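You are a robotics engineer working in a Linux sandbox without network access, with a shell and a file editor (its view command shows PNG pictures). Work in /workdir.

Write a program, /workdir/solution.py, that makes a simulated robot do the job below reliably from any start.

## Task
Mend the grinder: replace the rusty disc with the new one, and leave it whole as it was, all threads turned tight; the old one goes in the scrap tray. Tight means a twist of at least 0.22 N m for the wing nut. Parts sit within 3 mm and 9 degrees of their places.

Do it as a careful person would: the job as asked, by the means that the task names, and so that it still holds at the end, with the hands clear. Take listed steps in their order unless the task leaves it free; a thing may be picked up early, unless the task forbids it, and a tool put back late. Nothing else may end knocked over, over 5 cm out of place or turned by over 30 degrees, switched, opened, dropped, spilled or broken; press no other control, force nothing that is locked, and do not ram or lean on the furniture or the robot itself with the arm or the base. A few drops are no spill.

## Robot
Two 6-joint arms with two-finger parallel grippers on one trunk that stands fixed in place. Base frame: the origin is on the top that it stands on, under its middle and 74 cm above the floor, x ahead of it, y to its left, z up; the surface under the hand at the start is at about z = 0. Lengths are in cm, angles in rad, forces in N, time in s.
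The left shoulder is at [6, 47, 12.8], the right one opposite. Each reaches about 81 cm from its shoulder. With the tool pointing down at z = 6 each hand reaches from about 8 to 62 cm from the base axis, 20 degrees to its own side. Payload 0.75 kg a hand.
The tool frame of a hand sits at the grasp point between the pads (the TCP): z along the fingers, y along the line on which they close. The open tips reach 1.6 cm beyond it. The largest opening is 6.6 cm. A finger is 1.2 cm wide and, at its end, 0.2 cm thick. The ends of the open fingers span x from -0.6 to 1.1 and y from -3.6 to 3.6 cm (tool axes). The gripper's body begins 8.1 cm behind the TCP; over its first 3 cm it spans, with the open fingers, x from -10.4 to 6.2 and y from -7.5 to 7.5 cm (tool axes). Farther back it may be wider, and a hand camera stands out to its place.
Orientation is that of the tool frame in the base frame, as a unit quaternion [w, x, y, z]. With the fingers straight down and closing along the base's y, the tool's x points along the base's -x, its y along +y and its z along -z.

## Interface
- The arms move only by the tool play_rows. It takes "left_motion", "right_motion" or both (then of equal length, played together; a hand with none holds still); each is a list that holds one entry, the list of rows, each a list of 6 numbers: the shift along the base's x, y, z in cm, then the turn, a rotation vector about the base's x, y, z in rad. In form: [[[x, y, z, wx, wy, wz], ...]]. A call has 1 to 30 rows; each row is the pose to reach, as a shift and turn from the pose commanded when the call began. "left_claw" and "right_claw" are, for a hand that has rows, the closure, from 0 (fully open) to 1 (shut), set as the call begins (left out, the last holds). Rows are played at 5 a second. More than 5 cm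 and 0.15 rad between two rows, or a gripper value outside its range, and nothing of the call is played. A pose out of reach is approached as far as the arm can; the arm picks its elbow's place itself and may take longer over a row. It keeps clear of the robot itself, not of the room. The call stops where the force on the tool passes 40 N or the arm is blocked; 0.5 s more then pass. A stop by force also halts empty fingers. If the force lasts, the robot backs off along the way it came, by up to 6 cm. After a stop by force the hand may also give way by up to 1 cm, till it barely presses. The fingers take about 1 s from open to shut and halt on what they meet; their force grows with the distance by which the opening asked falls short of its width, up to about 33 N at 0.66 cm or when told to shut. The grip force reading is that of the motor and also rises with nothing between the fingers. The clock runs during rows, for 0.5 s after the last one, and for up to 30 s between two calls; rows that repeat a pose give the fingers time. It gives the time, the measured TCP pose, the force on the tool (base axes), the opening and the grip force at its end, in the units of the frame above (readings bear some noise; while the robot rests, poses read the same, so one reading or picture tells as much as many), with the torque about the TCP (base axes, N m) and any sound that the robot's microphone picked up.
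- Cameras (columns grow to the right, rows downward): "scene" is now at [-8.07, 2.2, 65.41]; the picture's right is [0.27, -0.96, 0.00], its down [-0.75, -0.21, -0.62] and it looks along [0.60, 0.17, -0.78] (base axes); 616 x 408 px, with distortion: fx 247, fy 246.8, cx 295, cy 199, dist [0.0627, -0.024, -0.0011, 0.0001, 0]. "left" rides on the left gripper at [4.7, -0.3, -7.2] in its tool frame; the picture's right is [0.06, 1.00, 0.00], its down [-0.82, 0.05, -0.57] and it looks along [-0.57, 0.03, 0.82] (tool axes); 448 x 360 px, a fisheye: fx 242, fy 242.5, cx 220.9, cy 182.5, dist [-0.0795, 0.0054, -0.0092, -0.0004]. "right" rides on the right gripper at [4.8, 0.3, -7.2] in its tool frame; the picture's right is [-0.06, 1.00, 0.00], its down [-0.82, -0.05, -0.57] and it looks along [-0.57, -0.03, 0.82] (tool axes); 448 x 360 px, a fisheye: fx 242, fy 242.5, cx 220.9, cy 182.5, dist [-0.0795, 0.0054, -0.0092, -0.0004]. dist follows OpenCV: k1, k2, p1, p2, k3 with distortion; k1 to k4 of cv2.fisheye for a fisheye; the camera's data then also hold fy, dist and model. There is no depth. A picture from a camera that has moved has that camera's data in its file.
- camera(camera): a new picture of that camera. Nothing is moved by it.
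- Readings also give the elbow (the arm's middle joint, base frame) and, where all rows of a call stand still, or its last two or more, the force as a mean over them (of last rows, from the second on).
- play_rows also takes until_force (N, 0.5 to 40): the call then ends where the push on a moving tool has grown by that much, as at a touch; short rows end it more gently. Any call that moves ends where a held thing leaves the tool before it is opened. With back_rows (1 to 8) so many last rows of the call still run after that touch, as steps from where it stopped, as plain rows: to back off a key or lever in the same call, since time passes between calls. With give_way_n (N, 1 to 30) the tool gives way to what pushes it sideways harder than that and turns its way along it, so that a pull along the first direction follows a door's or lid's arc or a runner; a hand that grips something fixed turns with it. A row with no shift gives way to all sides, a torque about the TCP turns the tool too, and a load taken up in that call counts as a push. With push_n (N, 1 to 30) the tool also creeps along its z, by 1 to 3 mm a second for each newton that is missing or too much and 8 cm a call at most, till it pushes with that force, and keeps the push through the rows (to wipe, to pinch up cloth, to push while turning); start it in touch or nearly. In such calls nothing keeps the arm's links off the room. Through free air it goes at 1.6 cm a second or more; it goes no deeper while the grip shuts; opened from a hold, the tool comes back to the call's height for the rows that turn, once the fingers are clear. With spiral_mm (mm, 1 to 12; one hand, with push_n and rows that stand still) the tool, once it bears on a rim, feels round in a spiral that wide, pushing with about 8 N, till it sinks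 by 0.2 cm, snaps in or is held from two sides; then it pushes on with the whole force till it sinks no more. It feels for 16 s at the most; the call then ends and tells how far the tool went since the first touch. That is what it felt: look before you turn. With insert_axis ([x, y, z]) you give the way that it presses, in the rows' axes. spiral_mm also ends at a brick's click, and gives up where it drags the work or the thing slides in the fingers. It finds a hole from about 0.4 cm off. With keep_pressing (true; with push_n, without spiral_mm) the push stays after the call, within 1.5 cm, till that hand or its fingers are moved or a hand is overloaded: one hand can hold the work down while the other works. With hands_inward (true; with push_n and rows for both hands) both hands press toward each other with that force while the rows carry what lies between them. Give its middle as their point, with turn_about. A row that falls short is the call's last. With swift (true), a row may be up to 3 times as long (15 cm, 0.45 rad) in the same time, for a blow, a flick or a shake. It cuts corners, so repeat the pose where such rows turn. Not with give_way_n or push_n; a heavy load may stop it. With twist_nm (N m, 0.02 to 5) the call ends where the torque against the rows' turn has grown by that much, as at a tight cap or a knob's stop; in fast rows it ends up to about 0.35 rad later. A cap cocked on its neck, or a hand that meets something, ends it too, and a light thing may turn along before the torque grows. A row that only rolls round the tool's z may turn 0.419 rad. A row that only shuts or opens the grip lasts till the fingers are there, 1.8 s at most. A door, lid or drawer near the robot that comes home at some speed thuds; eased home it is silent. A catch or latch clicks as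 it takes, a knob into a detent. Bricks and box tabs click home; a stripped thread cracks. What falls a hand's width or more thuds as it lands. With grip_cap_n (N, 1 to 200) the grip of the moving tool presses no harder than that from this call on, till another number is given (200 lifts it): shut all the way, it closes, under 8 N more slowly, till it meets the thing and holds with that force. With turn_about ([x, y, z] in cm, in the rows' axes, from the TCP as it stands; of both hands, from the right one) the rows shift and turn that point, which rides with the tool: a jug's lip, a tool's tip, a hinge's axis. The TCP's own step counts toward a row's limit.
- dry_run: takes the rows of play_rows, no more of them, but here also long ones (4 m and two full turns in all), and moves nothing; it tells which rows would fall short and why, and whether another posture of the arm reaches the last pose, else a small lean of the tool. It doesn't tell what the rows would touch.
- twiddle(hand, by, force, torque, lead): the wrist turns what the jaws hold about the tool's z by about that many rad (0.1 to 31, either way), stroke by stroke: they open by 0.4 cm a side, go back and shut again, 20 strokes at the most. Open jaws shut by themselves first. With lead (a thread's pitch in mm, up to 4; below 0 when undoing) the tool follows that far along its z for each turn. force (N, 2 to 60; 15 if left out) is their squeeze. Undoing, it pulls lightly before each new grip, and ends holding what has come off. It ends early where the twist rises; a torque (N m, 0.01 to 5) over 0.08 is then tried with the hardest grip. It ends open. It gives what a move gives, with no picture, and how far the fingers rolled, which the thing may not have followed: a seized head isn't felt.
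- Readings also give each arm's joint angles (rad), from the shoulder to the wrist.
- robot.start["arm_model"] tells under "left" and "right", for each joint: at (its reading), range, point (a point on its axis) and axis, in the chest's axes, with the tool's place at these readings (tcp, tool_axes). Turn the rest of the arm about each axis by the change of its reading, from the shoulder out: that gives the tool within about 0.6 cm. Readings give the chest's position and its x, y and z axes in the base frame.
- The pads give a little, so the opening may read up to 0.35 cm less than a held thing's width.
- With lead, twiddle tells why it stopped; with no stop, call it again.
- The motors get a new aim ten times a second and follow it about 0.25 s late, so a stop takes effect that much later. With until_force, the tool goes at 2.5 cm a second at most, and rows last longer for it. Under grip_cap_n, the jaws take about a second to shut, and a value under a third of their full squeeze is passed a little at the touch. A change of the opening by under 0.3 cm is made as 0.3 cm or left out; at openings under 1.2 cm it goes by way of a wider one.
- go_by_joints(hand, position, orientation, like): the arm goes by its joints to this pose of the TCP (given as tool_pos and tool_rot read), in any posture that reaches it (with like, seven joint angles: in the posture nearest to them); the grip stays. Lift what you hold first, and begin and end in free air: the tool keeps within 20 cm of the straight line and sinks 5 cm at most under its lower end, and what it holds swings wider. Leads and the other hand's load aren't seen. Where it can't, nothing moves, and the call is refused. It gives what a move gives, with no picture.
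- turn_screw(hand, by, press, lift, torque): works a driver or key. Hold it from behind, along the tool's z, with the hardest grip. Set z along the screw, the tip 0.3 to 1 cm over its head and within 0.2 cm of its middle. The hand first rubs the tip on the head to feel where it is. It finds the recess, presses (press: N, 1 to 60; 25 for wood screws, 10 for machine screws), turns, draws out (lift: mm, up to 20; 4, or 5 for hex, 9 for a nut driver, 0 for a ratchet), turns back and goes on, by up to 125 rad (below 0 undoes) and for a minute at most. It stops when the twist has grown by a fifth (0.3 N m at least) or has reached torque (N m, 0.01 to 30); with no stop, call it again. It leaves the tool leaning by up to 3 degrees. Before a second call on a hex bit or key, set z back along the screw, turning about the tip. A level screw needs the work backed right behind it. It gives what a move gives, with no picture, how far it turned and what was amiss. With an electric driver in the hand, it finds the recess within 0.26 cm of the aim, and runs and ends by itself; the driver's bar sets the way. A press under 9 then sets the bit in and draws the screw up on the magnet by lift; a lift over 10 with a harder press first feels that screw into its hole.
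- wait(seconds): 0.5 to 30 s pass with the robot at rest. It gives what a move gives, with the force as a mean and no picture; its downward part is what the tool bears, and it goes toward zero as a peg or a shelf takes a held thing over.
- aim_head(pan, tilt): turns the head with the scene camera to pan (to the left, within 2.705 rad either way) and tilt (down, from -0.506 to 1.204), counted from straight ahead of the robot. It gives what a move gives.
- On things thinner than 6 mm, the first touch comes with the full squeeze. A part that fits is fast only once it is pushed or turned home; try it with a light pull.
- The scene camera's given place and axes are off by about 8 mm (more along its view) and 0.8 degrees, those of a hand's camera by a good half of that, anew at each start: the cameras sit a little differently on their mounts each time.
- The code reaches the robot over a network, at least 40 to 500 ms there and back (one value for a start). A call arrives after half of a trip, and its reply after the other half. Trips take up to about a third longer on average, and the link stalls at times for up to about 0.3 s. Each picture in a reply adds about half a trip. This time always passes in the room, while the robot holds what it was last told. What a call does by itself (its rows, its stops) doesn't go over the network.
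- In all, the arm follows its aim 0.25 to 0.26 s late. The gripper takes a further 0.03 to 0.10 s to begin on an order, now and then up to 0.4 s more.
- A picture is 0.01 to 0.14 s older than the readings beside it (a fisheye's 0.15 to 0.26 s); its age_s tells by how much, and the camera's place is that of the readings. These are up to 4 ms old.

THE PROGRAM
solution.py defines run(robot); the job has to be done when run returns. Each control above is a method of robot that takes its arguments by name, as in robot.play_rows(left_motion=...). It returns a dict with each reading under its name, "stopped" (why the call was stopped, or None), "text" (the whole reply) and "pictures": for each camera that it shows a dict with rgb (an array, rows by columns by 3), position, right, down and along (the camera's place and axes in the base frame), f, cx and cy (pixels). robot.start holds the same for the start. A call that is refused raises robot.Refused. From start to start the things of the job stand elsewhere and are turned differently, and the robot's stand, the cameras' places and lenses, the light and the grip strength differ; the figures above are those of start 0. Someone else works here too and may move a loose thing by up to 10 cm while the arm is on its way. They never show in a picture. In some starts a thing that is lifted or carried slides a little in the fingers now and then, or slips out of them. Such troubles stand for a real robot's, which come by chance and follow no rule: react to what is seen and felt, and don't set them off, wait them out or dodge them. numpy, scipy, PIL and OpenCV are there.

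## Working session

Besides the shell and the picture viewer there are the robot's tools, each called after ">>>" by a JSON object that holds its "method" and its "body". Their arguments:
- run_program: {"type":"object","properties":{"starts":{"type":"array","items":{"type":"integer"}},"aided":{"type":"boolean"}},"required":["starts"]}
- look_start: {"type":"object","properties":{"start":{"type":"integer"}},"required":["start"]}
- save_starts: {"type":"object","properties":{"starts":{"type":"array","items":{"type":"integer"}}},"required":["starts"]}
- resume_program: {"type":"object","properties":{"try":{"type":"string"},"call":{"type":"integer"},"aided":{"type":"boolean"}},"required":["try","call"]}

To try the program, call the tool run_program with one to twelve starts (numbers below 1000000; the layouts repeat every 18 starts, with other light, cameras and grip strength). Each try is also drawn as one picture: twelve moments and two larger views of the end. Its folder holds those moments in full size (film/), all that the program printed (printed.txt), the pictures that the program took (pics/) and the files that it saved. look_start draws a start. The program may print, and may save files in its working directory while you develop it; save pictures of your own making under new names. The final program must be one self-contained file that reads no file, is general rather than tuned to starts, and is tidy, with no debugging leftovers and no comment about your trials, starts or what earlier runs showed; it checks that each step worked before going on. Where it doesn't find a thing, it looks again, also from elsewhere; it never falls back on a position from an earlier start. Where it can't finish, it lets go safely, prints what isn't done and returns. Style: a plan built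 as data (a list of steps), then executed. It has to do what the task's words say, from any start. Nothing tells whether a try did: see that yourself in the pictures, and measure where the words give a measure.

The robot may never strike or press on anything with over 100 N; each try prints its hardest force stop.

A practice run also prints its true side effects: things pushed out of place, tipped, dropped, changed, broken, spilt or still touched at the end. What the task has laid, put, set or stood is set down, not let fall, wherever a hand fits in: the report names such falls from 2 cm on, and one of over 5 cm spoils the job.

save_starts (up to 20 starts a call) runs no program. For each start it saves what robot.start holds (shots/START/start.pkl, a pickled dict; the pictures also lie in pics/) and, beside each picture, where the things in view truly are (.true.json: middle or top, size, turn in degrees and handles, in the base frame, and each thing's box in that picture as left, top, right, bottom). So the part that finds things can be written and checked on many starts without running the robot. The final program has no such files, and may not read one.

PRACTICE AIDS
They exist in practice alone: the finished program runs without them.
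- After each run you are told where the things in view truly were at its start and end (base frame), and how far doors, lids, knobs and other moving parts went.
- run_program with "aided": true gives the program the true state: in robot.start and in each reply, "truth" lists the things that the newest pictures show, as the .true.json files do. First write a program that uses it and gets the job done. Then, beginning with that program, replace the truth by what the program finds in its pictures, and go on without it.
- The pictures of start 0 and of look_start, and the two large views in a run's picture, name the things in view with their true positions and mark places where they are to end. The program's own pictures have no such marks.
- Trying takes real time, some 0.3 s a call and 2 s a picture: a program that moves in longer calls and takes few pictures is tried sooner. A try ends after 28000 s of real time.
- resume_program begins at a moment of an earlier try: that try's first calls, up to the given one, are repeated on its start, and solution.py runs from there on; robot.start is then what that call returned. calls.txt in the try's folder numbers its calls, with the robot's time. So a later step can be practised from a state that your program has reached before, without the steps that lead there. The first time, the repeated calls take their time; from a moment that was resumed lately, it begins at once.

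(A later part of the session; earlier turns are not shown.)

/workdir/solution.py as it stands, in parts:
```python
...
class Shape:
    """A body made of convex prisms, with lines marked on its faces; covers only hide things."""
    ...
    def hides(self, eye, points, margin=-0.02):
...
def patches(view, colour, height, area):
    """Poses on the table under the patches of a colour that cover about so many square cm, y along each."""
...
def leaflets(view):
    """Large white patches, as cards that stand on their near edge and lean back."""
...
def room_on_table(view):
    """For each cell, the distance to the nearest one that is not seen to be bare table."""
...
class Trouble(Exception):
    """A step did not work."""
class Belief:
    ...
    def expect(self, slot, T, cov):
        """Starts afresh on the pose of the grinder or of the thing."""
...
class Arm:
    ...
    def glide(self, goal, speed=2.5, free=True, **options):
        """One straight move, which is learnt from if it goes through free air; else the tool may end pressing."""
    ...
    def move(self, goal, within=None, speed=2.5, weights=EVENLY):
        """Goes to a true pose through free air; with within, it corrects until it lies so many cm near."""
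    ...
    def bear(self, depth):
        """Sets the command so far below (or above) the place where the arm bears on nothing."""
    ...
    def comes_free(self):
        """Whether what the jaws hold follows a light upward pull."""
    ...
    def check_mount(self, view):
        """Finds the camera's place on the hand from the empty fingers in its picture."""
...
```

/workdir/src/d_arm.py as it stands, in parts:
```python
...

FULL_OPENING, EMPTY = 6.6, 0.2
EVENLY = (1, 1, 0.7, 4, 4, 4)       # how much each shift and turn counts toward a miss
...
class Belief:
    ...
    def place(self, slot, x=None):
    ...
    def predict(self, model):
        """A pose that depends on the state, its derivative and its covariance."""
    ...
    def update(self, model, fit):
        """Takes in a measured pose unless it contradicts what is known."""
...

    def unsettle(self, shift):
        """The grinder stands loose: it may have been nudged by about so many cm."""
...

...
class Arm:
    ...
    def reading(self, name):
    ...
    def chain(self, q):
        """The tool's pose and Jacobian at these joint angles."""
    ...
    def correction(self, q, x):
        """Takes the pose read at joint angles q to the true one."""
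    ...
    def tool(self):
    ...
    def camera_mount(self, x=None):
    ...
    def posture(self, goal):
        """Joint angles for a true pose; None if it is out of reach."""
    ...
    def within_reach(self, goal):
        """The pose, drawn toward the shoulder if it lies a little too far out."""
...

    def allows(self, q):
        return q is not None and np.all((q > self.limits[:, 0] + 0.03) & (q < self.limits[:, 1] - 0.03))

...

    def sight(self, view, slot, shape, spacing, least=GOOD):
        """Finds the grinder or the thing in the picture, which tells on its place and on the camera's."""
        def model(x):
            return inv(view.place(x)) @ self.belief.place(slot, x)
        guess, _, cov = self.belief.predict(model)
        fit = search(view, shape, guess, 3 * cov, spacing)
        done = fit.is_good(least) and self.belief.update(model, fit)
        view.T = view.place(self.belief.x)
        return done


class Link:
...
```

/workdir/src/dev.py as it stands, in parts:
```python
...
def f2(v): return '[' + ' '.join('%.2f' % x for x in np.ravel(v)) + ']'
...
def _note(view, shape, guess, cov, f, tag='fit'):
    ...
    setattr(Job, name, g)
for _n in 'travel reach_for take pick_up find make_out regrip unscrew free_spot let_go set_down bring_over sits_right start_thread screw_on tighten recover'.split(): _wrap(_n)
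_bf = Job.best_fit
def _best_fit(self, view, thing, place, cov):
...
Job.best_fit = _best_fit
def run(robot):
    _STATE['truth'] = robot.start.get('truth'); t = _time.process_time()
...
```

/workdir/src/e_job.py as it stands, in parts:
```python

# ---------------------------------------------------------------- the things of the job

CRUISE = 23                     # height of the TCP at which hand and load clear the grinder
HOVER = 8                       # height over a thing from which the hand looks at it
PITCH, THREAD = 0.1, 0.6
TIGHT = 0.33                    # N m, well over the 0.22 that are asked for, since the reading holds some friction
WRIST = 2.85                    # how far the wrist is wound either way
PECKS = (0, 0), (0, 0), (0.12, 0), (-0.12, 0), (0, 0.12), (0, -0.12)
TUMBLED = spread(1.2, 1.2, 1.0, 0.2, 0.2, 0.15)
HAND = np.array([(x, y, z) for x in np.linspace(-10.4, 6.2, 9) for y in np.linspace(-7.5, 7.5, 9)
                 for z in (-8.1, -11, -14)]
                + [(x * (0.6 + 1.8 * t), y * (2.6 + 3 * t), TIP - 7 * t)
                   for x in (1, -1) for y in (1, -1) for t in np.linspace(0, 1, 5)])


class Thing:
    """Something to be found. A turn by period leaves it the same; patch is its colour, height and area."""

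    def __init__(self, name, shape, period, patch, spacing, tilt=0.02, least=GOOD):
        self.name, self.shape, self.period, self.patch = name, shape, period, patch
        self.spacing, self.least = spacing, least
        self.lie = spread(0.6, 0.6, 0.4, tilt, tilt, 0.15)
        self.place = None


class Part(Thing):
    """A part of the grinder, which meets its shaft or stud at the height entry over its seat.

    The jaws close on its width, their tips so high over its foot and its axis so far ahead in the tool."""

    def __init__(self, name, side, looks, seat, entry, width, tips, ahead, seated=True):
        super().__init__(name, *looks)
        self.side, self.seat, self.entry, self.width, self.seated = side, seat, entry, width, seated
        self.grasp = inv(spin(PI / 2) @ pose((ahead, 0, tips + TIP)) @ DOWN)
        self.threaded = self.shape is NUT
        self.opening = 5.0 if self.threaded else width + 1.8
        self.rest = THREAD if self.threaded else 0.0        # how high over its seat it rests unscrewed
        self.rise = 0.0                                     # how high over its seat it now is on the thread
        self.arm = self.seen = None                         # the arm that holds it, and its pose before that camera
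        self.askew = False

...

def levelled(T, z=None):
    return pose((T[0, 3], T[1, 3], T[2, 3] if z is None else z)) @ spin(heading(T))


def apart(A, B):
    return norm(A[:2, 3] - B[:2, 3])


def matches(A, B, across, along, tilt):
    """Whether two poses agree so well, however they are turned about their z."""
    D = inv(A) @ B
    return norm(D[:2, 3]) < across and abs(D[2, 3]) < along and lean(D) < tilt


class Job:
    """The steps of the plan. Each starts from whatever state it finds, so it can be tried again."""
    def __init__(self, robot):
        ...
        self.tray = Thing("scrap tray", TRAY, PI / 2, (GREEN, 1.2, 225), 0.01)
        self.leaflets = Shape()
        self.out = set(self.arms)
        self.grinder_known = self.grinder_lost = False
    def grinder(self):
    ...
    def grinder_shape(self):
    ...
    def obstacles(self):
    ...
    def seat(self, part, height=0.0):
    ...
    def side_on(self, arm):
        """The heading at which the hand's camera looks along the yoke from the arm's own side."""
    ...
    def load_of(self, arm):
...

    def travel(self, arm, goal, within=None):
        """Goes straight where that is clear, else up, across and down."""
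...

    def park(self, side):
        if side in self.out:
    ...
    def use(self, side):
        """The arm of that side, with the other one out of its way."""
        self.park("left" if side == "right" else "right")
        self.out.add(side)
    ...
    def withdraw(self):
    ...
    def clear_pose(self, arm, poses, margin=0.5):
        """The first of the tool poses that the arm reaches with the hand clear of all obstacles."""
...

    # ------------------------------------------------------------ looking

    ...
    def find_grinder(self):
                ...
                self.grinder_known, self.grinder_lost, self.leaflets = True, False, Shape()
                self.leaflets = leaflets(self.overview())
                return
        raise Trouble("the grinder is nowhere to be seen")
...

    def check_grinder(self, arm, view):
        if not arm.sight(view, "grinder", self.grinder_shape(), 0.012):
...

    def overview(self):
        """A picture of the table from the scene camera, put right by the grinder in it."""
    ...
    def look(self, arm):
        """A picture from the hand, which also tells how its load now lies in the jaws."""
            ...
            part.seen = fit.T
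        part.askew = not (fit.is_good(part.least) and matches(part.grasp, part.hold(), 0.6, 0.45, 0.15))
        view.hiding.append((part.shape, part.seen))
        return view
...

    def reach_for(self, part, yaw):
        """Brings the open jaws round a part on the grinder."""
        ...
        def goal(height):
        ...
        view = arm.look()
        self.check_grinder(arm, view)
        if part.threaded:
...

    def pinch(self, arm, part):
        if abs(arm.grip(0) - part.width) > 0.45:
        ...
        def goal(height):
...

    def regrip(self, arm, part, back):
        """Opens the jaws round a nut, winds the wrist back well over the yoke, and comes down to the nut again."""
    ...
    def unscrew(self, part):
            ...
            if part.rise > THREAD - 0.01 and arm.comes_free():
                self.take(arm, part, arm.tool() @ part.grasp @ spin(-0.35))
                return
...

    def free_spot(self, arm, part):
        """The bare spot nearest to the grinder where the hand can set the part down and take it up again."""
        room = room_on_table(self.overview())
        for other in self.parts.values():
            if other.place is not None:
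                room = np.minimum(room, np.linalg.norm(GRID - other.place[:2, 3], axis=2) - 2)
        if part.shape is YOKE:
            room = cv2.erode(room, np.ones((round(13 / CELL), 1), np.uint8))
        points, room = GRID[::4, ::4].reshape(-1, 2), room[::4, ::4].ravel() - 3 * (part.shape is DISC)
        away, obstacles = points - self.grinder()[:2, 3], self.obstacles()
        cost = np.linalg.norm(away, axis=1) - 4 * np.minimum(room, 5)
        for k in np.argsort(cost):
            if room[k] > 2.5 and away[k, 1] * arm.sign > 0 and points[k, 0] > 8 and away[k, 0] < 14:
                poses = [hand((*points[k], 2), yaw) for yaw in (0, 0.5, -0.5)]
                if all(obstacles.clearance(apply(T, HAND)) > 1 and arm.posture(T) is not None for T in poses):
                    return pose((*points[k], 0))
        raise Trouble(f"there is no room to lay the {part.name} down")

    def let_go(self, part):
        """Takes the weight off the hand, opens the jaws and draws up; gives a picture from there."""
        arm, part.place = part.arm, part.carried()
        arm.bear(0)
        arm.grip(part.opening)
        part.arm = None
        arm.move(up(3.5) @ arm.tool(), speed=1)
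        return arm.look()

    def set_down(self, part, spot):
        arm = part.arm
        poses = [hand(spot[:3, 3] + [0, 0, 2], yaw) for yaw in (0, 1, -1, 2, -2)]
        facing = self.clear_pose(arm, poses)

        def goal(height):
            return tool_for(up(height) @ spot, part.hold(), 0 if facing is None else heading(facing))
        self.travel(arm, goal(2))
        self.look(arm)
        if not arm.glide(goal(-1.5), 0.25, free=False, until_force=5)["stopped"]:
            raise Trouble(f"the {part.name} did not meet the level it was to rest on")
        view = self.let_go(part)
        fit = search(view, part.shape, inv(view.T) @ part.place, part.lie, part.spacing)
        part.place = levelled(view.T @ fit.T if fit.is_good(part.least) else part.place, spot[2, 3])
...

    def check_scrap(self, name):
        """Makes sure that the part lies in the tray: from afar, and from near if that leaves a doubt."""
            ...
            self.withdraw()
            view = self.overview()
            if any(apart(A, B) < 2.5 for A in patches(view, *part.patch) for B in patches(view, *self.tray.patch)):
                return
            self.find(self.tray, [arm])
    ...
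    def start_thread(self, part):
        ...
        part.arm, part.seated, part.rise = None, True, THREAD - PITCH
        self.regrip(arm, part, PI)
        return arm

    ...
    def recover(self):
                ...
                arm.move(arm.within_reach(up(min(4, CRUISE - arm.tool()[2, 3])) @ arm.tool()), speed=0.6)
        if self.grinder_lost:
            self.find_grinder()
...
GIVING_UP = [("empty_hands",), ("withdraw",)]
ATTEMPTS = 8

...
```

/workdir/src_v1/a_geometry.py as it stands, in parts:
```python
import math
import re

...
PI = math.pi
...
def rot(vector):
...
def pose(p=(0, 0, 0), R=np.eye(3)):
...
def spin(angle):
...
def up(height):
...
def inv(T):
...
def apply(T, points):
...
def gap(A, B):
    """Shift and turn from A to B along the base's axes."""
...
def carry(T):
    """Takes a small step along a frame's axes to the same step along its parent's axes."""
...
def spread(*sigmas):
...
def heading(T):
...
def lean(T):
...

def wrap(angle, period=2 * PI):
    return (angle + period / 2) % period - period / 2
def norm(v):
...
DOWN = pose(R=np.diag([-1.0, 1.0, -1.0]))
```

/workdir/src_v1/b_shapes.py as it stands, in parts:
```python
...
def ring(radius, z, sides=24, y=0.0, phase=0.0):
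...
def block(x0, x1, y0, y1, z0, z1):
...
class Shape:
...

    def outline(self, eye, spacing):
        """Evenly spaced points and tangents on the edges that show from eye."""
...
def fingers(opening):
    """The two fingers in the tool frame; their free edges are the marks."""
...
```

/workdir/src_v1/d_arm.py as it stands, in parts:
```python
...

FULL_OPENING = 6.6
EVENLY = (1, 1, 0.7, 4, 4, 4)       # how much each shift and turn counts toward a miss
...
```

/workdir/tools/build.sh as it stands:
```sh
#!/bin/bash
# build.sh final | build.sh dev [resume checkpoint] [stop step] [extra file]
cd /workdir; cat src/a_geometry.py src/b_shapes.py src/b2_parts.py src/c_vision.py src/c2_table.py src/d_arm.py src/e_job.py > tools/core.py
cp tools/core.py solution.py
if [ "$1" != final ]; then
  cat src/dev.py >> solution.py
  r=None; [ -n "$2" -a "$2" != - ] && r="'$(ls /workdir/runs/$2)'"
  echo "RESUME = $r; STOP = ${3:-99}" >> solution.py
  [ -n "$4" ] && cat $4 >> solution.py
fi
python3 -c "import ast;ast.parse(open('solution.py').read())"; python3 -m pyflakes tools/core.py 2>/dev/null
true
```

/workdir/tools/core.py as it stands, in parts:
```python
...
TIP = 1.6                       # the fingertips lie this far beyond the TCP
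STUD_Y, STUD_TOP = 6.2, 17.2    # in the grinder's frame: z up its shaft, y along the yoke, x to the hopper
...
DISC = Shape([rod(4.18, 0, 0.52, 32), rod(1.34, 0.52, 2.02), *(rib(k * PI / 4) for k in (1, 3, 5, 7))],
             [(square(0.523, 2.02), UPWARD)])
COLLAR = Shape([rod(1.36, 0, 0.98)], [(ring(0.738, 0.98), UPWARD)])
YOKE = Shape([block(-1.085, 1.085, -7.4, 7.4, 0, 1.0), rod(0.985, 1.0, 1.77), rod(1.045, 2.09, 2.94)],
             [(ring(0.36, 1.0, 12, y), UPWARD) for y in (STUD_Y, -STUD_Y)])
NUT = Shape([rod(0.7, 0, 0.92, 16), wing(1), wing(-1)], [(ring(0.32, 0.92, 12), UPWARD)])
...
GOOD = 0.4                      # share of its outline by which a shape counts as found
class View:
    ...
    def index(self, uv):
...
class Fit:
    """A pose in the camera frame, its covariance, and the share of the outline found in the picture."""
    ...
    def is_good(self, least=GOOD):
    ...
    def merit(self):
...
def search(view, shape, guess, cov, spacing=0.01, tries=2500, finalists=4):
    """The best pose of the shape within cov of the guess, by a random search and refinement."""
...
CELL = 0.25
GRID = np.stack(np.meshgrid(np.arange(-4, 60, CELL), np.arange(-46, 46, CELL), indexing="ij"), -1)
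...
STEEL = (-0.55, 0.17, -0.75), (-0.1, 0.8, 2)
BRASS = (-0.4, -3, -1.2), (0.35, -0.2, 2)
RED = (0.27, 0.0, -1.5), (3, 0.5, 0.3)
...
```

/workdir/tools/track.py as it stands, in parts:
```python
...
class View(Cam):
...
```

```bash
cd /workdir && cat > src/d2_space.py <<'E'


# ---------------------------------------------------------------- finding a way for the hand

CRUISE = 23                     # height of the TCP at which hand and load clear the grinder
CLUTTER = 3.2                   # height of the things that lie about on the table
ASIDES = [pose()] + [pose(p) for reach in (4, 8, 12) for p in ring(reach, 0, 8)]


def hand_points(opening):
    """Points all over the hand, in the tool frame, but for the very ends of the fingers."""
    prisms = [block(-10.4, 6.2, -7.5, 7.5, -14, -8.1), block(-5, 5, -5, 5, -22, -14), block(3, 6.5, -2.2, 2.2, -9, -6)]
    tip, root = block(-0.4, 1, 0, 0.5, 0.9, 0)[0], block(-3.5, 3, 1, 4.2, -8.1, 0)[0]
    prisms += [tuple((face + [0, opening / 2, 0]) * [1, side, 1] for face in (tip, root)) for side in (1, -1)]
    points = []
    for a, b in prisms:
        counts = [math.ceil(norm(edge) / 1.2) + 1 for edge in (b[1] - b[0], b[3] - b[0], b[0] - a[0])]
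        faces = np.linspace(a, b, counts[2])
        grid = np.linspace(*(np.linspace(faces[:, i], faces[:, k], counts[0]) for i, k in ((0, 1), (3, 2))), counts[1])
        grid[1:-1, 1:-1, 1:-1] = np.nan
        points.append(grid[np.isfinite(grid[..., 0])])
    return np.vstack(points)


class Space:
    """The room that an arm's hand, with the points of its load, has among obstacles and over the table."""

    def __init__(self, arm, obstacles, room, opening, load):
        self.arm, self.obstacles, self.room = arm, obstacles, room
        self.points = np.vstack([hand_points(opening), load])

    def clearance(self, T):
        points = apply(T, self.points)
        cells = np.clip((points[:, :2] - GRID[0, 0]) / CELL, 0, np.array(self.room.shape) - 1).astype(int)
        floor = CLUTTER * ((self.room[tuple(cells.T)] < 0.5) & (self.points[:, 2] < -5))
        return min(self.obstacles.clearance(points), (points[:, 2] - floor).min())

    def is_clear(self, way, margin):
        sweeps = (self.arm.sweep(start, end) for start, end in zip(way, way[1:]))
        return all(sweep and all(self.clearance(T) > margin for T in sweep) for sweep in sweeps)

    def rising(self, T, top):
        return self.arm.within_reach(up(max(top - T[2, 3], 0)) @ T)

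    def way_up(self, T, top=CRUISE):
        """Poses that lead from T up to a height, first aside if something hangs over it; None if there are none."""
        margin = min(0.6, self.clearance(T) - 0.25)
        for out in (aside @ T for aside in ASIDES):
            if self.is_clear([T, out], margin) and self.is_clear([out, self.rising(out, top)], margin):
                return [out, self.rising(out, top)]
        return None

    def admits(self, T, margin=0.5):
        return self.clearance(T) > margin and self.arm.posture(T) is not None and self.way_up(T) is not None

    def route(self, goal):
        """The poses to pass on the way to the goal: none where it is near and clear, else up, across and down."""
        now = self.arm.tool()
        margin = min(1, self.clearance(now), self.clearance(goal)) - 0.3
        if apart(now, goal) < 1.5 and self.is_clear([now, goal], margin):
            return []
        for top in (np.clip(max(now[2, 3], goal[2, 3]), 7, CRUISE), CRUISE):
            rise, fall = (self.way_up(T, top) or [self.rising(T, top)] for T in (now, goal))
            if self.is_clear([rise[-1], fall[-1]], 2.5):
                break
        way = [now]
        for T in rise + fall[::-1]:
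            if all(norm(gap(T, other) * EVENLY) > 1 for other in (way[-1], goal)):
                way.append(T)
        return way[1:]
E
python3 - <<'E'
import re
def sub(path, old, new):
    s=open(path).read(); assert s.count(old)==1,(path,old,s.count(old)); open(path,'w').write(s.replace(old,new))
sub('src/a_geometry.py','''def wrap(angle''','''def levelled(T, z=None):
    return pose((T[0, 3], T[1, 3], T[2, 3] if z is None else z)) @ spin(heading(T))


def apart(A, B):
    return norm(A[:2, 3] - B[:2, 3])


def matches(A, B, across, along, tilt):
    """Whether two poses agree so well, however they are turned about their z."""
    D = inv(A) @ B
    return norm(D[:2, 3]) < across and abs(D[2, 3]) < along and lean(D) < tilt


def wrap(angle''')
sub('src/b_shapes.py','''    def outline(self, eye, spacing):''','''    def points(self):
        """Points all along its edges."""
        return np.unique(np.round(np.linspace(self.ends[:, 0], self.ends[:, 1], 12).reshape(-1, 3) * 4) / 4, axis=0)

    def resting(self, R):
        """Its pose when it is turned by R and rests on the level z = 0 with its middle over the origin."""
        corners = self.ends.reshape(-1, 3) @ R.T
        low, high = corners.min(0), corners.max(0)
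        return pose(-np.r_[(low + high)[:2] / 2, low[2]], R)

    def outline(self, eye, spacing):''')
sub('src/d_arm.py','FULL_OPENING, EMPTY = 6.6, 0.2','FULL_OPENING = 6.6')
sub('src/d_arm.py','''    def allows(self, q):''','''    def sweep(self, start, end):
        """The poses that a glide from one pose to another passes; none if either is out of reach."""
        a, b = self.posture(start), self.posture(end)
        if a is None or b is None:
            return []
        count = math.ceil(max(norm(gap(start, end)[:3]) / 1.5, np.abs(b - a).max() / 0.15)) + 1
        return [pose(p, (self.correction(q, self.belief.x) @ self.chain(q)[0])[:3, :3])
                for p, q in zip(np.linspace(start[:3, 3], end[:3, 3], count), np.linspace(a, b, count))]

    def allows(self, q):''')
sub('src/d_arm.py','''    def sight(self, view, slot, shape, spacing, least=GOOD):
        """Finds the grinder or the thing in the picture, which tells on its place and on the camera's."""
        def model(x):
            return inv(view.place(x)) @ self.belief.place(slot, x)
        guess, _, cov = self.belief.predict(model)
        fit = search(view, shape, guess, 3 * cov, spacing)
        done = fit.is_good(least) and self.belief.update(model, fit)
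        view.T = view.place(self.belief.x)
        return done

''','')
sub('src/d_arm.py','''    def unsettle(self, shift):''','''    def as_seen(self, view, slot):
        return lambda x: inv(view.place(x)) @ self.place(slot, x)

    def take_in(self, view, slot, fit):
        """A fit of the grinder or the thing in a hand's picture tells on its place and on the camera's."""
        done = self.update(self.as_seen(view, slot), fit)
        view.T = view.place(self.x)
        return done

    def sight(self, view, slot, shape, spacing, least=GOOD):
        """Finds the grinder or the thing near where it is believed to be."""
        guess, _, cov = self.predict(self.as_seen(view, slot))
        fit = search(view, shape, guess, 3 * cov, spacing)
        return fit.is_good(least) and self.take_in(view, slot, fit)

    def unsettle(self, shift):''')
sub('tools/build.sh','src/d_arm.py src/e_job.py','src/d_arm.py src/d2_space.py src/e_job.py')
s=open('src/e_job.py').read()
head=s[:s.index('class Job:')]
new_head='''

# ---------------------------------------------------------------- the things of the job

HOVER = 8                       # distance from which the hand looks at a thing
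PITCH, THREAD = 0.1, 0.6
TIGHT = 0.33                    # N m, well over the 0.22 that are asked for, since the reading holds some friction
WRIST = 2.85                    # how far the wrist is wound either way
LAG = 0.35                      # how far a nut turns in the jaws till its wings bear on the fingers
PECKS = (0, 0), (0, 0), (0.12, 0), (-0.12, 0), (0, 0.12), (0, -0.12)
YAWS = 0, 0.8, -0.8, 1.6, -1.6, 2.4, -2.4, 3.0
LEANS = 0, 0.3, -0.3, 0.5, -0.5, 0.65, -0.65, 0.8, -0.8, 0.95, -0.95, 1.1, -1.1
LEDGES = 3.07, 12.6, 14.6, 16.3     # heights at which a dropped part may come to lie on the grinder
TUMBLED = spread(0.8, 0.8, 0.6, 0.15, 0.15, 0.15)
X, Y, Z = np.eye(3)


def hand(p, yaw, pitch=0.0, roll=0.0):
    return pose(p) @ spin(yaw) @ pose(R=rot([roll, pitch, 0])) @ DOWN


def tool_for(place, hold, yaw, period=0):
    """The tool's pose that has a part at a place, turned about it by whole periods to head nearest to yaw."""
    turn = wrap(yaw - heading(place @ inv(hold)))
    return place @ spin(round(turn / period) * period if period else turn) @ inv(hold)


class Thing:
    """Something to be found. A turn by period leaves it the same; patch is its colour, height and area.

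    Its lies are the ways in which it may rest on a level, with how uncertain each is; upright comes first."""

    def __init__(self, name, shape, period, patch, spacing, topples=(), tilt=0.02, least=GOOD):
        self.name, self.shape, self.period, self.patch = name, shape, period, patch
        self.spacing, self.least = spacing, least
        self.flat = spread(0.6, 0.6, 0.4, tilt, tilt, 0.15)
        self.lies = [(pose(), self.flat), (pose(), TUMBLED)] + [(shape.resting(rot(turn)), TUMBLED) for turn in topples]
        self.place = None

    def best_fit(self, view, place, cov, lie=pose()):
        """Its pose in a picture when it lies so near a place, however it is turned there."""
        turns = np.arange(0, 2 * PI if lean(lie) else self.period or 0.1, 0.3)
        tries, cov = 4000 if cov is TUMBLED else 1500, carry(inv(lie)) @ cov @ carry(inv(lie)).T
        return max((search(view, self.shape, inv(view.T) @ place @ spin(turn) @ lie, cov, self.spacing, tries, 2)
                    for turn in turns), key=Fit.merit)

    def recognise(self, view, spots):
        """The fit, spot and lie that best show it in a picture; None if none does."""
        found = []
        for lie, cov in self.lies:
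            doubt = 0.06 * (cov is TUMBLED)
            for spot in spots:
                fit = self.best_fit(view, spot, cov, lie)
                if fit.is_good(self.least + doubt) and fit.strain < 20:
                    found.append((fit.merit() - doubt, fit, spot, lie, cov))
                    if cov is self.flat and fit.is_good(self.least + 0.15):
                        return found[-1][1:]
        return max(found, key=lambda entry: entry[0])[1:] if found else None


class Part(Thing):
    """A part of the grinder, which meets its shaft or stud at the height entry over its seat.

    The jaws close on its width, their tips so high over its foot and its axis so far ahead in the tool.
    Where that cannot be done, they make do with one of the pinches: a point, a direction and a width."""

    def __init__(self, name, side, looks, pinches, seat, entry, width, tips, ahead, seated=True):
        super().__init__(name, *looks)
        self.side, self.pinches, self.seat, self.entry, self.seated = side, pinches, seat, entry, seated
        self.width = self.span = width                      # span: the width by which it is now held
        self.grasp = inv(spin(PI / 2) @ pose((ahead, 0, tips + TIP)) @ DOWN)
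        self.threaded = self.shape is NUT
        self.opening = 5.0 if self.threaded else width + 1.8
        self.rest = THREAD if self.threaded else 0.0        # how high over its seat it rests unscrewed
        self.rise = 0.0                                     # how high over its seat it now is on the thread
        self.arm = self.seen = None                         # the arm that holds it, and its pose before that camera
        self.askew = False

    def hold(self):
        """Its pose in the tool that holds it."""
        return self.arm.camera_mount() @ self.seen

    def carried(self):
        return self.arm.tool() @ self.hold()

    def has_slipped(self):
        return self.arm.reading("opening") < 0.65 * self.span

    def proper_grips(self, T):
        """Poses of the tool that take it as it has to be held when it lies at T."""
        grips = [tool_for(T, self.grasp, yaw, self.period) for yaw in YAWS] if lean(T) < 0.4 else []
        return sorted(grips, key=lambda grip: abs(heading(grip)))

    def makeshift_grips(self, T):
        """Other poses of the tool with the width that they close on; first those that best help to right it."""
        grips, level = [], apply(T, self.shape.ends)[..., 2].min()
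        for point, direction, width in self.pinches:
            x, y, z = T[:3, :3] @ direction
            for yaw, pitch in itertools.product((math.atan2(-x, y), math.atan2(x, -y)) if abs(z) < 0.45 else (), LEANS):
                grip = hand(apply(T, point), yaw, pitch) @ pose((-0.3, 0, 0.5 - TIP))
                grip = up(max(0, level + 0.1 - apply(grip, [(-0.1, 0, TIP), (0.75, 0, TIP)])[:, 2].min())) @ grip
                righting = 0 if self.shape is YOKE else lean(inv(grip) @ T)
                grips.append((0.4 * abs(pitch) + 0.05 * (abs(yaw) + norm(point)) - righting, grip, width))
        return [entry[1:] for entry in sorted(grips, key=lambda entry: entry[0])]

    def settings(self, spot):
        """Its poses on a spot, held as it is: upright, then ever more askew as the hand leans less."""
        hold = self.hold()
        leaning = [(hand((0, 0, 0), 0, pitch, roll) @ hold)[:3, :3] for pitch in LEANS for roll in LEANS[:9]]
        askew = sorted(map(self.shape.resting, leaning), key=lambda T: lean(T) + 0.4 * apply(T, Z)[2])
        for T in [pose()] + askew * self.askew:
            for yaw in YAWS:
                yield pose(spot[:3, 3]) @ spin(yaw - heading(T @ inv(hold))) @ T


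def all_parts():
    def across(height, width):
        return [(Z * height, direction, width) for direction in ring(1, 0, 12)[:6]]
    new = (DISC, PI / 2, (STEEL, 1.3, 55), 0.008, (), 0.12), across(1.5, 2.7)
    rusty = (DISC, PI / 2, (RUST, 0.7, 55), 0.008, (), 0.12, 0.3), across(1.5, 2.7)
    collar = (COLLAR, 0, (BRASS, 1, 4.5), 0.006, [X * PI / 2]), across(0.5, 2.6)
    yoke = ((YOKE, PI, (RED, 1, 30), 0.008, [Y * PI / 2, Y * PI]),
            [((0, y, 0.5), *way) for y in (2.5, -2.5, 5.2, -5.2) for way in ((X, 2.15), (Z, 1.0))])
    nut = (NUT, PI, (STEEL, 1, 1.5), 0.005, [Y * 1.7, Y * PI]), [(Z * 0.6, X, 1.25), (Z * 1.3, Y, 3.4)]
    return [Part("new disc", "right", *new, up(12.2), 2.9, 2.7, 1.05, 0.3, seated=False),
            Part("rusty disc", "left", *rusty, up(12.2), 2.9, 2.7, 1.05, 0.3),
            Part("brass collar", "right", *collar, up(14.2), 0.9, 2.6, 0.35, 0.3),
            Part("red yoke", "left", *yoke, up(15.3), 1.9, 2.15, 0.3, 0.3),
            Part("left nut", "left", *nut, pose((0, STUD_Y, 16.3)), 0.9, 1.25, 0.33, 0.05),
            Part("right nut", "right", *nut, pose((0, -STUD_Y, 16.3)), 0.9, 1.25, 0.33, 0.05)]


'''
open('src/e_job.py','w').write(s.replace(head,new_head))
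sub('src/a_geometry.py','import math\n','import itertools\nimport math\n')
E
grep -n "arm.sight\|EMPTY\|HAND\|best_fit\|\.lie\b\|clear_pose" src/e_job.py
```

```text
40:    def best_fit(self, view, place, cov, lie=pose()):
53:                fit = self.best_fit(view, spot, cov, lie)
173:            if top > CRUISE or any(obstacles.clearance(apply(shifted(start, t * gap(start, end)), HAND)) < 3
196:    def clear_pose(self, arm, poses, margin=0.5):
199:        clear = (T for T in poses if obstacles.clearance(apply(T, HAND)) > margin)
235:            good += arm.check_mount(view) & arm.sight(view, "grinder", self.grinder_shape(), 0.012)
241:        if not arm.sight(view, "grinder", self.grinder_shape(), 0.012):
243:            if not arm.sight(view, "grinder", self.grinder_shape(), 0.012):
261:        if arm.reading("opening") < EMPTY:
273:    def best_fit(self, view, thing, place, cov):
303:        for guess, lie in [(T, thing.lie) for T in [place] + near] + [(T, TUMBLED) for T in [place] + near[:1]]:
304:            fit = self.best_fit(view, thing, guess, lie)
308:                if arm.sight(view, "thing", thing.shape, thing.spacing, thing.least):
318:                goal = self.clear_pose(arm, poses)
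361:        fit = self.best_fit(view, part, self.seat(part), spread(0.08, 0.08, 0.2, 0.02, 0.02, 0.15))
387:        grasp = self.clear_pose(arm, grasps)
388:        grasp = self.clear_pose(arm, grasps, -1.5) if grasp is None else grasp
397:            if not arm.sight(arm.look(), "thing", part.shape, part.spacing, part.least):
443:                if all(obstacles.clearance(apply(T, HAND)) > 1 and arm.posture(T) is not None for T in poses):
459:        facing = self.clear_pose(arm, poses)
468:        fit = search(view, part.shape, inv(view.T) @ part.place, part.lie, part.spacing)
561:        if arm.reading("opening") < EMPTY or arm.comes_free():
607:            if part and arm.grip(0) < EMPTY:
```

```bash
cd /workdir && cat > /tmp/ed.py <<'E'
def sub(path, old, new):
    s=open(path).read(); assert s.count(old)==1,(path,old,s.count(old)); open(path,'w').write(s.replace(old,new))
def between(path, start, end, new):
    s=open(path).read(); assert s.count(start)==1,(start,s.count(start)); i=s.index(start); j=s.index(end,i+len(start)); open(path,'w').write(s[:i]+new+s[j:])
E
cp /tmp/ed.py tools/ed.py; python3 - <<'E'
import sys; sys.path.insert(0,'tools')
from ed import *
J='src/e_job.py'
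sub(J,'''        self.leaflets = Shape()
        self.out''','''        self.leaflets, self.room = Shape(), np.zeros(GRID.shape[:2])
        self.out''')
sub(J,'''    def has_slipped(self):
        return self.arm.reading("opening") < 0.65 * self.span
''','''    def has_slipped(self):
        return self.arm.reading("opening") < 0.65 * self.span

    def comes_to_lie(self, place):
        self.arm, self.place, self.askew = None, place, False
''')
between(J,'    def travel(self, arm, goal, within=None):','    def park(','''    def without_parts(self, room):
        """A map of the room on the table, less what the parts laid down take up."""
        for part in self.parts.values():
            if part.place is not None:
                room = np.minimum(room, np.linalg.norm(GRID - part.place[:2, 3], axis=2) - 2)
        return room

    def space(self, arm, opening=None):
        """The room for the hand as it now is, or for the empty hand at some opening."""
        part = None if opening else self.load_of(arm)
        load = apply(part.hold(), part.shape.points()) if part else np.zeros((0, 3))
        return Space(arm, self.obstacles(), self.without_parts(self.room), opening or arm.reading("opening"), load)

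    def travel(self, arm, goal, within=None):
        for T in self.space(arm).route(goal):
            arm.move(T)
        arm.move(goal, within)

''')
between(J,'    def clear_pose(','    # ------------------------------------------------------------ looking','')
sub(J,'''                self.leaflets = leaflets(self.overview())
''','''                view = self.overview()
                self.leaflets, self.room = leaflets(view), room_on_table(view)
''')
sub(J,'''            good += arm.check_mount(view) & arm.sight(view, "grinder", self.grinder_shape(), 0.012)''','''            good += arm.check_mount(view) & self.sight_grinder(view)''')
between(J,'    def check_grinder(self, arm, view):','    def overview(','''    def sight_grinder(self, view):
        return self.belief.sight(view, "grinder", self.grinder_shape(), 0.012)

    def check_grinder(self, view):
        if not self.sight_grinder(view):
            self.belief.unsettle(1.0)
            if not self.sight_grinder(view):
                self.grinder_lost = True
                raise Trouble("the grinder is not where it was")

''')
s=open(J).read().replace('self.check_grinder(arm, ','self.check_grinder('); open(J,'w').write(s)
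sub(J,'''        if arm.reading("opening") < EMPTY:
            raise''','''        if part.has_slipped():
            raise''')
sub(J,'''        part.askew = not (fit.is_good(part.least) and matches(part.grasp, part.hold(), 0.6, 0.45, 0.15))
''','''        proper = part.span == part.width and matches(part.grasp, part.hold(), 0.6, 0.45, 0.15)
        part.askew = not (proper and fit.is_good(part.least))
''')
between(J,'    def best_fit(self, view, thing, place, cov):','    def reach_for(','''    def look_about(self, arm):
        """A picture from the hand in which the grinder only hides things."""
        view = self.look(arm)
        view.hiding.append((self.obstacles(), inv(view.T) @ up(-0.15)))
        return view

    def spots(self, view, thing):
        """The patches of a thing's colour in a picture, nearest first to where it was."""
        colour, height, area = thing.patch
        last, found = self.grinder() if thing.place is None else thing.place, patches(view, colour, height, area)
        if thing.place is not None and apart(last, self.grinder()) < 16:
            obstacles = self.obstacles()
            on_ledges = [up(z) @ T for z in LEDGES for T in patches(view, colour, z + height, area)]
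            found += [T for T in on_ledges if obstacles.clearance(T[None, :3, 3]) < 0.7]
        others = [part.place for part in self.parts.values()
                  if part is not thing and part.place is not None and part.threaded]
        found = [T for T in found if all(apart(T, other) > 2 for other in others)]
        return sorted(found, key=lambda T: apart(T, last))[:4]

    def leads(self, thing, arms):
        """Places where a loose thing may be: where it was, then patches of its colour in ever more views."""
        if thing.place is not None:
            yield thing.place
            self.withdraw()
        yield from self.spots(self.overview(), thing)
        for arm in arms:
            for x, y, yaw in ((18, 20, 0), (22, 14, -1.6), (38, 12, -2.2), (34, 16, 0), (30, 32, 0)):
                self.travel(self.use(arm.side), hand((x, y * arm.sign, CRUISE), yaw * arm.sign))
                yield from self.spots(self.look_about(arm), thing)

    def viewpoints(self, arms, place):
        """Arms with poses from which their cameras see a place, the near and upright ones first."""
        spaces, around = [self.space(arm) for arm in arms], apply(place, ring(1.2, 0.9, 6))
        for extra, pitch, space, yaw in itertools.product((0, 5, 13), (0, 0.5, -0.5, 0.9, -0.9), spaces, YAWS):
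            T = hand(place[:3, 3], yaw, pitch) @ up(-HOVER - extra)
            if space.obstacles.hides((T @ space.arm.camera_mount())[:3, 3], around).mean() < 0.4 and space.admits(T):
                yield space.arm, T

    def make_out(self, arm, thing, place):
        """Looks at a place from where the hand is; a thing found there becomes the belief's thing."""
        view = self.look_about(arm)
        found = thing.recognise(view, [place] + [T for T in self.spots(view, thing) if apart(T, place) < 12])
        if found is None:
            return False
        fit, spot, lie, cov = found
        thing.place = levelled(view.T @ fit.T @ inv(lie), spot[2, 3])
        self.belief.expect("thing", thing.place if cov is thing.flat else view.T @ fit.T, cov)
        return self.belief.take_in(view, "thing", fit)

    def find(self, thing, arms):
        """Brings the first of the arms that can get there before a loose thing; gives that arm."""
        for place in self.leads(thing, arms):
            for arm, goal in itertools.islice(self.viewpoints(arms, place), 1):
                self.travel(self.use(arm.side), goal)
                if self.make_out(arm, thing, place):
                    return arm
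        raise Trouble(f"the {thing.name} is nowhere to be seen")

    # ------------------------------------------------------------ taking

    def grab(self, part):
        """Has the part in a hand, from its seat or from wherever it lies; gives the arm."""
        if part.arm is None:
            if not part.seated:
                self.pick_up(part)
            elif part.threaded:
                self.unscrew(part)
            else:
                self.take(self.reach_for(part, self.side_on(self.arms[part.side])), part, self.seat(part))
        return self.use(part.arm.side)

    def fetch(self, part):
        """Has the part properly in a hand; any other hold only serves to lay it down better."""
        for _ in range(3):
            arm = self.grab(part)
            if not part.askew:
                return arm
            self.lay_aside(part.name)
        raise Trouble(f"the {part.name} cannot be held properly")

''')
sub(J,'self.best_fit(view, part, self.seat(part), spread','part.best_fit(view, self.seat(part), spread')
between(J,'    def pinch(self, arm, part):','    def regrip(','''    def pinch(self, arm, part, span=None):
        if abs(arm.grip(0) - (span or part.width)) > 0.45:
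            raise Trouble(f"the jaws did not close on the {part.name}")

    def take(self, arm, part, place, span=None):
        """Shuts the jaws on a part at a place and lifts it straight up; a makeshift grip has its own span."""
        self.pinch(arm, part, span)
        hold = inv(arm.tool()) @ place
        if span is None:
            hold[1, 3] = 0
        part.arm, part.seen = arm, inv(arm.camera_mount()) @ hold
        part.span, part.askew = span or part.width, span is not None
        part.seated, part.rise, part.place = False, 0.0, None
        if arm.glide(up(1 if span else part.entry + 1.2) @ arm.tool(), 0.4, free=False, until_force=18)["stopped"]:
            raise Trouble(f"the {part.name} did not come up: {self.link.last['stopped']}")

    def choose_grip(self, arm, part, place):
        """The first grip for which there is room: the tool's pose, the opening and, if makeshift, the span."""
        proper, spaces = [(grip, None) for grip in part.proper_grips(place)], {}
        for grip, span in proper + part.makeshift_grips(place):
            opening = span + 1.8 if span else part.opening
            space = spaces[opening] = spaces.get(opening) or self.space(arm, opening)
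            if space.clearance(grip) > 0.3 and space.is_clear([grip, up(3) @ grip], 0.3) and space.admits(up(3) @ grip):
                return grip, opening, span
        if not part.threaded:
            part.side = OTHER[arm.side]
        raise Trouble(f"the {arm.side} hand cannot get at the {part.name}")

    def pick_up(self, part):
        sides = [part.side] if part.threaded else [part.side, OTHER[part.side]]
        arm = self.find(part, [self.arms[side] for side in sides])
        first = self.belief.place("thing")
        grip, opening, span = self.choose_grip(arm, part, first)

        def goal(height):
            followed = self.belief.place("thing") @ inv(first) @ grip
            if span:
                followed = pose(apply(followed, PAD) - apply(grip, PAD)) @ grip
            return up(height) @ followed
        arm.grip(opening)
        self.travel(arm, goal(3))
        for height, within in ((1.2, 0.15), (0, 0.1)):
            if not self.belief.sight(self.look_about(arm), "thing", part.shape, part.spacing, part.least):
                raise Trouble(f"the {part.name} is no longer where it was")
            arm.move(goal(height), within, 0.6)
        self.take(arm, part, self.belief.place("thing"), span)

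''')
sub(J,"pose((-0.3, 0, 0.5 - TIP))","pose(-PAD)")
sub(J,"X, Y, Z = np.eye(3)\n","PAD = np.array([0.3, 0, TIP - 0.5])     # the point of the tool with which it pinches\nOTHER = {\"left\": \"right\", \"right\": \"left\"}\nX, Y, Z = np.eye(3)\n")
sub(J,'self.park("left" if side == "right" else "right")','self.park(OTHER[side])')
sub(J,'spin(-0.35))','spin(-LAG))')
between(J,'    def free_spot(self, arm, part):','    def check_scrap(','''    def free_spot(self, arm, part):
        """The bare spot nearest to the grinder where the hand can set the part down and take it up again."""
        room = self.without_parts(room_on_table(self.overview()))
        if part.shape is YOKE:
            room = cv2.erode(room, np.ones((round(13 / CELL), 1), np.uint8))
        points, room = GRID[::4, ::4].reshape(-1, 2), room[::4, ::4].ravel() - 3 * (part.shape is DISC)
        away, space = points - self.grinder()[:2, 3], self.space(arm, part.opening)
        cost = np.linalg.norm(away, axis=1) - 4 * np.minimum(room, 5)
        for k in np.argsort(cost):
            if room[k] > 2.5 and away[k, 1] * arm.sign > 0 and points[k, 0] > 8 and away[k, 0] < 14:
                if all(space.admits(hand((*points[k], 2.2), yaw), 1) for yaw in (0, 0.5, -0.5)):
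                    return pose((*points[k], 0))
        raise Trouble(f"there is no room to lay the {part.name} down")

    def let_go(self, part):
        """Takes the weight off the hand, opens the jaws and draws back; gives a picture from there."""
        arm, place = part.arm, part.carried()
        arm.bear(0)
        arm.grip(part.span + 1.2 if part.askew else part.opening)
        part.comes_to_lie(place)
        arm.move(arm.tool() @ up(-3.5), speed=1)
        return arm.look()

    def set_down(self, part, spot):
        """Rests the part on a spot, as near upright as its hold allows, and sees that it lies upright."""
        arm = part.arm
        for _ in range(3):
            hold, space = part.hold(), self.space(arm, part.span + 1.2)
            rest = next((T for T in part.settings(spot) if space.admits(T @ inv(hold))), None)
            if rest is None:
                raise Trouble(f"the hand has no room to set the {part.name} down")
            self.travel(arm, up(2) @ rest @ inv(hold))
            self.look(arm)
            if matches(hold, part.hold(), 0.8, 0.8, 0.1):
                break
        if not arm.glide(up(-3.5) @ arm.tool(), 0.25, free=False, until_force=5)["stopped"]:
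            raise Trouble(f"the {part.name} did not meet the level it was to rest on")
        view = self.let_go(part)
        part.place = levelled(part.place, spot[2, 3])
        fit = search(view, part.shape, inv(view.T) @ part.place, part.flat, part.spacing)
        if not (fit.is_good(part.least) and matches(part.place, view.T @ fit.T, 1.5, 0.8, 0.12)):
            raise Trouble(f"the {part.name} does not lie as it was put")
        part.place = levelled(view.T @ fit.T, spot[2, 3])

    def lay_aside(self, name):
        part = self.parts[name]
        self.set_down(part, self.free_spot(self.grab(part), part))

    def scrap(self, name):
        part = self.parts[name]
        self.find(self.tray, [self.fetch(part)])
        self.set_down(part, levelled(self.tray.place, 0.4))

''')
sub(J,'''        if arm.reading("opening") < EMPTY or arm.comes_free():''','''        if part.has_slipped() or arm.comes_free():''')
sub(J,'''        self.regrip(arm, part, PI)
        return arm''','''        self.regrip(arm, part, PI - LAG)
        return arm''')
between(J,'''            if part and arm.grip(0) < EMPTY:''','''        if self.grinder_lost:''','''            if part:
                arm.grip(0)
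                if part.has_slipped():
                    below, seat = levelled(part.carried(), 0), self.seat(part, part.rest)
                    part.comes_to_lie(seat if apart(below, seat) < 3 else below)
            if not self.load_of(arm):
                arm.grip(5)
            if arm.tool()[2, 3] < CRUISE - 1:
                arm.move(arm.within_reach(arm.tool() @ up(-min(4, CRUISE - arm.tool()[2, 3]))), speed=0.6)
''')
sub(J,'ATTEMPTS = 8','ATTEMPTS = 10')
D='src/dev.py'
between(D,'_bf = Job.best_fit','def run(robot):','''_bf = Thing.best_fit
def _best_fit(self, view, place, cov, lie=pose()):
    global search
    keep, search = search, _search
    try: f = _bf(self, view, place, cov, lie)
    finally: search = keep
    _note(view, self.shape, inv(view.T) @ place @ lie, cov, f, 'best(%s%.0f at %s)' % ('T' if cov is TUMBLED else 'F', np.degrees(lean(lie)), f2(place[:3, 3]))); return f
Thing.best_fit = _best_fit
''')
sub(D,"pick_up find make_out","pick_up choose_grip find make_out")
E
tools/build.sh dev; grep -n "EMPTY\|HAND\b\|arm.sight" solution.py; sed -n 1,30p tools/m6.py
```

```text
from core import *
import pickle,glob,time
np.set_printoptions(precision=2,suppress=True,linewidth=200)
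class R: start=pickle.load(open('/workdir/shots/0/start.pkl','rb'))
for d in sorted(glob.glob('/workdir/runs/026*/')):
    j=Job(R); j.belief.expect('grinder',pose((22.8,1,0)),np.eye(6))
    ev=pickle.load(open(d+'events.pkl','rb'))
    p=[e for e in ev if e['kind']=='pic' and e['cam']=='scene'][0]
    j.scene=lambda: View(p['pic'])
    j.leaflets=leaflets(j.overview()); t=time.time(); out=[]
    for n in ('right nut','left nut','red yoke','brass collar'):
        q=j.parts[n]; q.place=j.free_spot(j.arms[q.side],q); out.append(q.place[:2,3].astype(int).tolist())
    v=j.overview(); tr=patches(v,*j.tray.patch)
    print(d[-8:],len(j.leaflets.solids),j.leaflets.solids[0][0].min(0),out,tr[0][:2,3],'clear %.1f'%j.obstacles().clearance(apply(hand([*tr[0][:2,3],2.4],0),HAND)),round(time.time()-t,1))
```

>>> {"method": "run_program", "body": {"starts": [30,35,36], "aided": true}}

```text
start 30: the program ran to its end; ended at 1069 s after 550 calls; force stops 0; side effects: none; picture: runs/030_start30/film.png
truly, at the start (base frame, cm): new disc middle [34.6, -30.8, 1.9], turned 107.0 degrees; brass collar middle [22.8, 1.0, 14.7], turned -90.0 degrees; red yoke middle [22.8, 1.0, 16.8], turned -90.0 degrees; wing nut middle [22.8, 7.2, 17.3], turned -90.0 degrees; wing nut middle [22.8, -5.2, 17.3], turned -90.0 degrees; rusty disc middle [22.8, 1.0, 13.2], turned -90.0 degrees; mill scrap top [27.3, 31.2, 0.4], turned -106.0 degrees; masa grinder middle [20.0, 1.0, 8.6], turned -90.0 degrees; spares board middle [33.4, -26.0, 0.5], turned -119.0 degrees; scrap tray middle [27.3, 31.2, 1.1], turned -106.0 degrees
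truly, at the end (base frame, cm): new disc middle [22.8, 1.0, 13.2], turned -179.0 degrees; brass collar middle [22.8, 1.0, 14.7], turned -90.0 degrees; red yoke middle [22.8, 1.0, 16.8], turned 90.0 degrees; wing nut middle [22.8, 7.2, 17.3], turned 52.0 degrees; wing nut middle [22.8, -5.2, 17.3], turned -147.0 degrees; rusty disc middle [27.4, 31.1, 1.4], turned 0.0 degrees; mill scrap top [27.3, 31.2, 0.4], turned -106.0 degrees; scrap tray middle [27.3, 31.2, 1.1], turned -106.0 degrees; spares board middle [33.4, -26.1, 0.5], turned -119.0 degrees; masa grinder leaflet middle [58.0, 39.5, 13.3], turned -89.0 degrees; masa grinder middle [20.0, 1.0, 8.6], turned -90.0 degrees; pink t-shirt middle [58.6, -37.6, 3.3], its own corners (two of the hem, then the upper outer ends) [[49.3, -39.8, 0.6], [57.9, -41.7, 0.2], [66.4, -44.7, 0.2], [54.7, -28.3, 0.1]], the middle of its top edge [67.5, -34.1, 1.5], 22% lying open
lay_aside red yoke: the left arm was stopped: stopped in row 6 (left hand): the held thing left the tool; the commanded pose is now the measured one
The left nut is tight at 0.36 N m.
The right nut is tight at 0.41 N m.
done 1069.1

start 35: the program ran to its end; ended at 1043 s after 529 calls; force stops 0; side effects: none; picture: runs/030_start35/film.png
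truly, at the start (base frame, cm): new disc middle [34.2, -18.8, 1.9], turned -10.0 degrees; brass collar middle [22.8, 1.0, 14.7], turned -90.0 degrees; red yoke middle [22.8, 1.0, 16.8], turned -90.0 degrees; wing nut middle [22.8, 7.2, 17.3], turned -90.0 degrees; wing nut middle [22.8, -5.2, 17.3], turned -90.0 degrees; rusty disc middle [22.8, 1.0, 13.2], turned -90.0 degrees; mill scrap top [29.4, 31.6, 0.4], turned -108.0 degrees; masa grinder middle [20.0, 1.0, 8.6], turned -90.0 degrees; spares board middle [30.5, -20.4, 0.5], turned -59.0 degrees; scrap tray middle [29.4, 31.6, 1.1], turned -108.0 degrees; masa grinder leaflet middle [55.2, 40.7, 13.3], turned -92.0 degrees
truly, at the end (base frame, cm): new disc middle [22.8, 1.0, 13.2], turned 90.0 degrees; brass collar middle [22.8, 1.0, 14.7], turned -90.0 degrees; red yoke middle [22.8, 1.0, 16.8], turned -90.0 degrees; wing nut middle [22.8, 7.2, 17.3], turned 49.0 degrees; wing nut middle [22.8, -5.2, 17.3], turned -162.0 degrees; rusty disc middle [29.4, 31.7, 1.4], turned 1.0 degrees; mill scrap top [29.4, 31.6, 0.4], turned -108.0 degrees; scrap tray middle [29.4, 31.6, 1.1], turned -108.0 degrees; spares board middle [30.5, -20.4, 0.5], turned -59.0 degrees; masa grinder leaflet middle [55.2, 40.7, 13.3], turned -92.0 degrees; masa grinder middle [20.0, 1.0, 8.6], turned -90.0 degrees; pink t-shirt middle [58.6, -37.6, 3.3], its own corners (two of the hem, then the upper outer ends) [[49.3, -39.8, 0.6], [57.9, -41.7, 0.2], [66.4, -44.7, 0.2], [54.7, -28.3, 0.1]], the middle of its top edge [67.5, -34.1, 1.5], 22% lying open
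The left nut is tight at 0.43 N m.
The right nut is tight at 0.39 N m.
done 1043.0

start 36: the program ran to its end; ended at 1123 s after 520 calls; force stops 0; side effects: none; picture: runs/030_start36/film.png
truly, at the start (base frame, cm): new disc middle [23.4, -28.4, 1.9], turned 97.0 degrees; brass collar middle [22.8, 1.0, 14.7], turned -90.0 degrees; red yoke middle [22.8, 1.0, 16.8], turned -90.0 degrees; wing nut middle [22.8, 7.2, 17.3], turned -90.0 degrees; wing nut middle [22.8, -5.2, 17.3], turned -90.0 degrees; rusty disc middle [22.8, 1.0, 13.2], turned -90.0 degrees; mill scrap top [28.2, 25.4, 0.4], turned -57.0 degrees; masa grinder middle [20.0, 1.0, 8.6], turned -90.0 degrees; scrap tray middle [28.2, 25.4, 1.1], turned -57.0 degrees; spares board middle [28.9, -25.1, 0.5], turned -88.0 degrees
truly, at the end (base frame, cm): new disc middle [22.8, 1.0, 13.2], turned -179.0 degrees; brass collar middle [22.8, 1.0, 14.7], turned -78.0 degrees; red yoke middle [22.8, 1.1, 16.8], turned -90.0 degrees; wing nut middle [22.8, 7.2, 17.3], turned 67.0 degrees; wing nut middle [22.8, -5.2, 17.3], turned 16.0 degrees; rusty disc middle [28.4, 25.6, 1.4], turned 1.0 degrees; mill scrap top [28.2, 25.4, 0.4], turned -57.0 degrees; scrap tray middle [28.2, 25.4, 1.1], turned -57.0 degrees; spares board middle [28.9, -25.1, 0.5], turned -88.0 degrees; masa grinder leaflet middle [56.8, 38.2, 13.3], turned -83.0 degrees; masa grinder middle [20.0, 1.0, 8.6], turned -90.0 degrees; pink t-shirt middle [58.6, -37.6, 3.3], its own corners (two of the hem, then the upper outer ends) [[49.3, -39.8, 0.6], [57.9, -41.7, 0.2], [66.4, -44.7, 0.2], [54.7, -28.3, 0.1]], the middle of its top edge [67.5, -34.1, 1.5], 22% lying open
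The left nut is tight at 0.34 N m.
The right nut is tight at 0.33 N m.
done 1122.3
```

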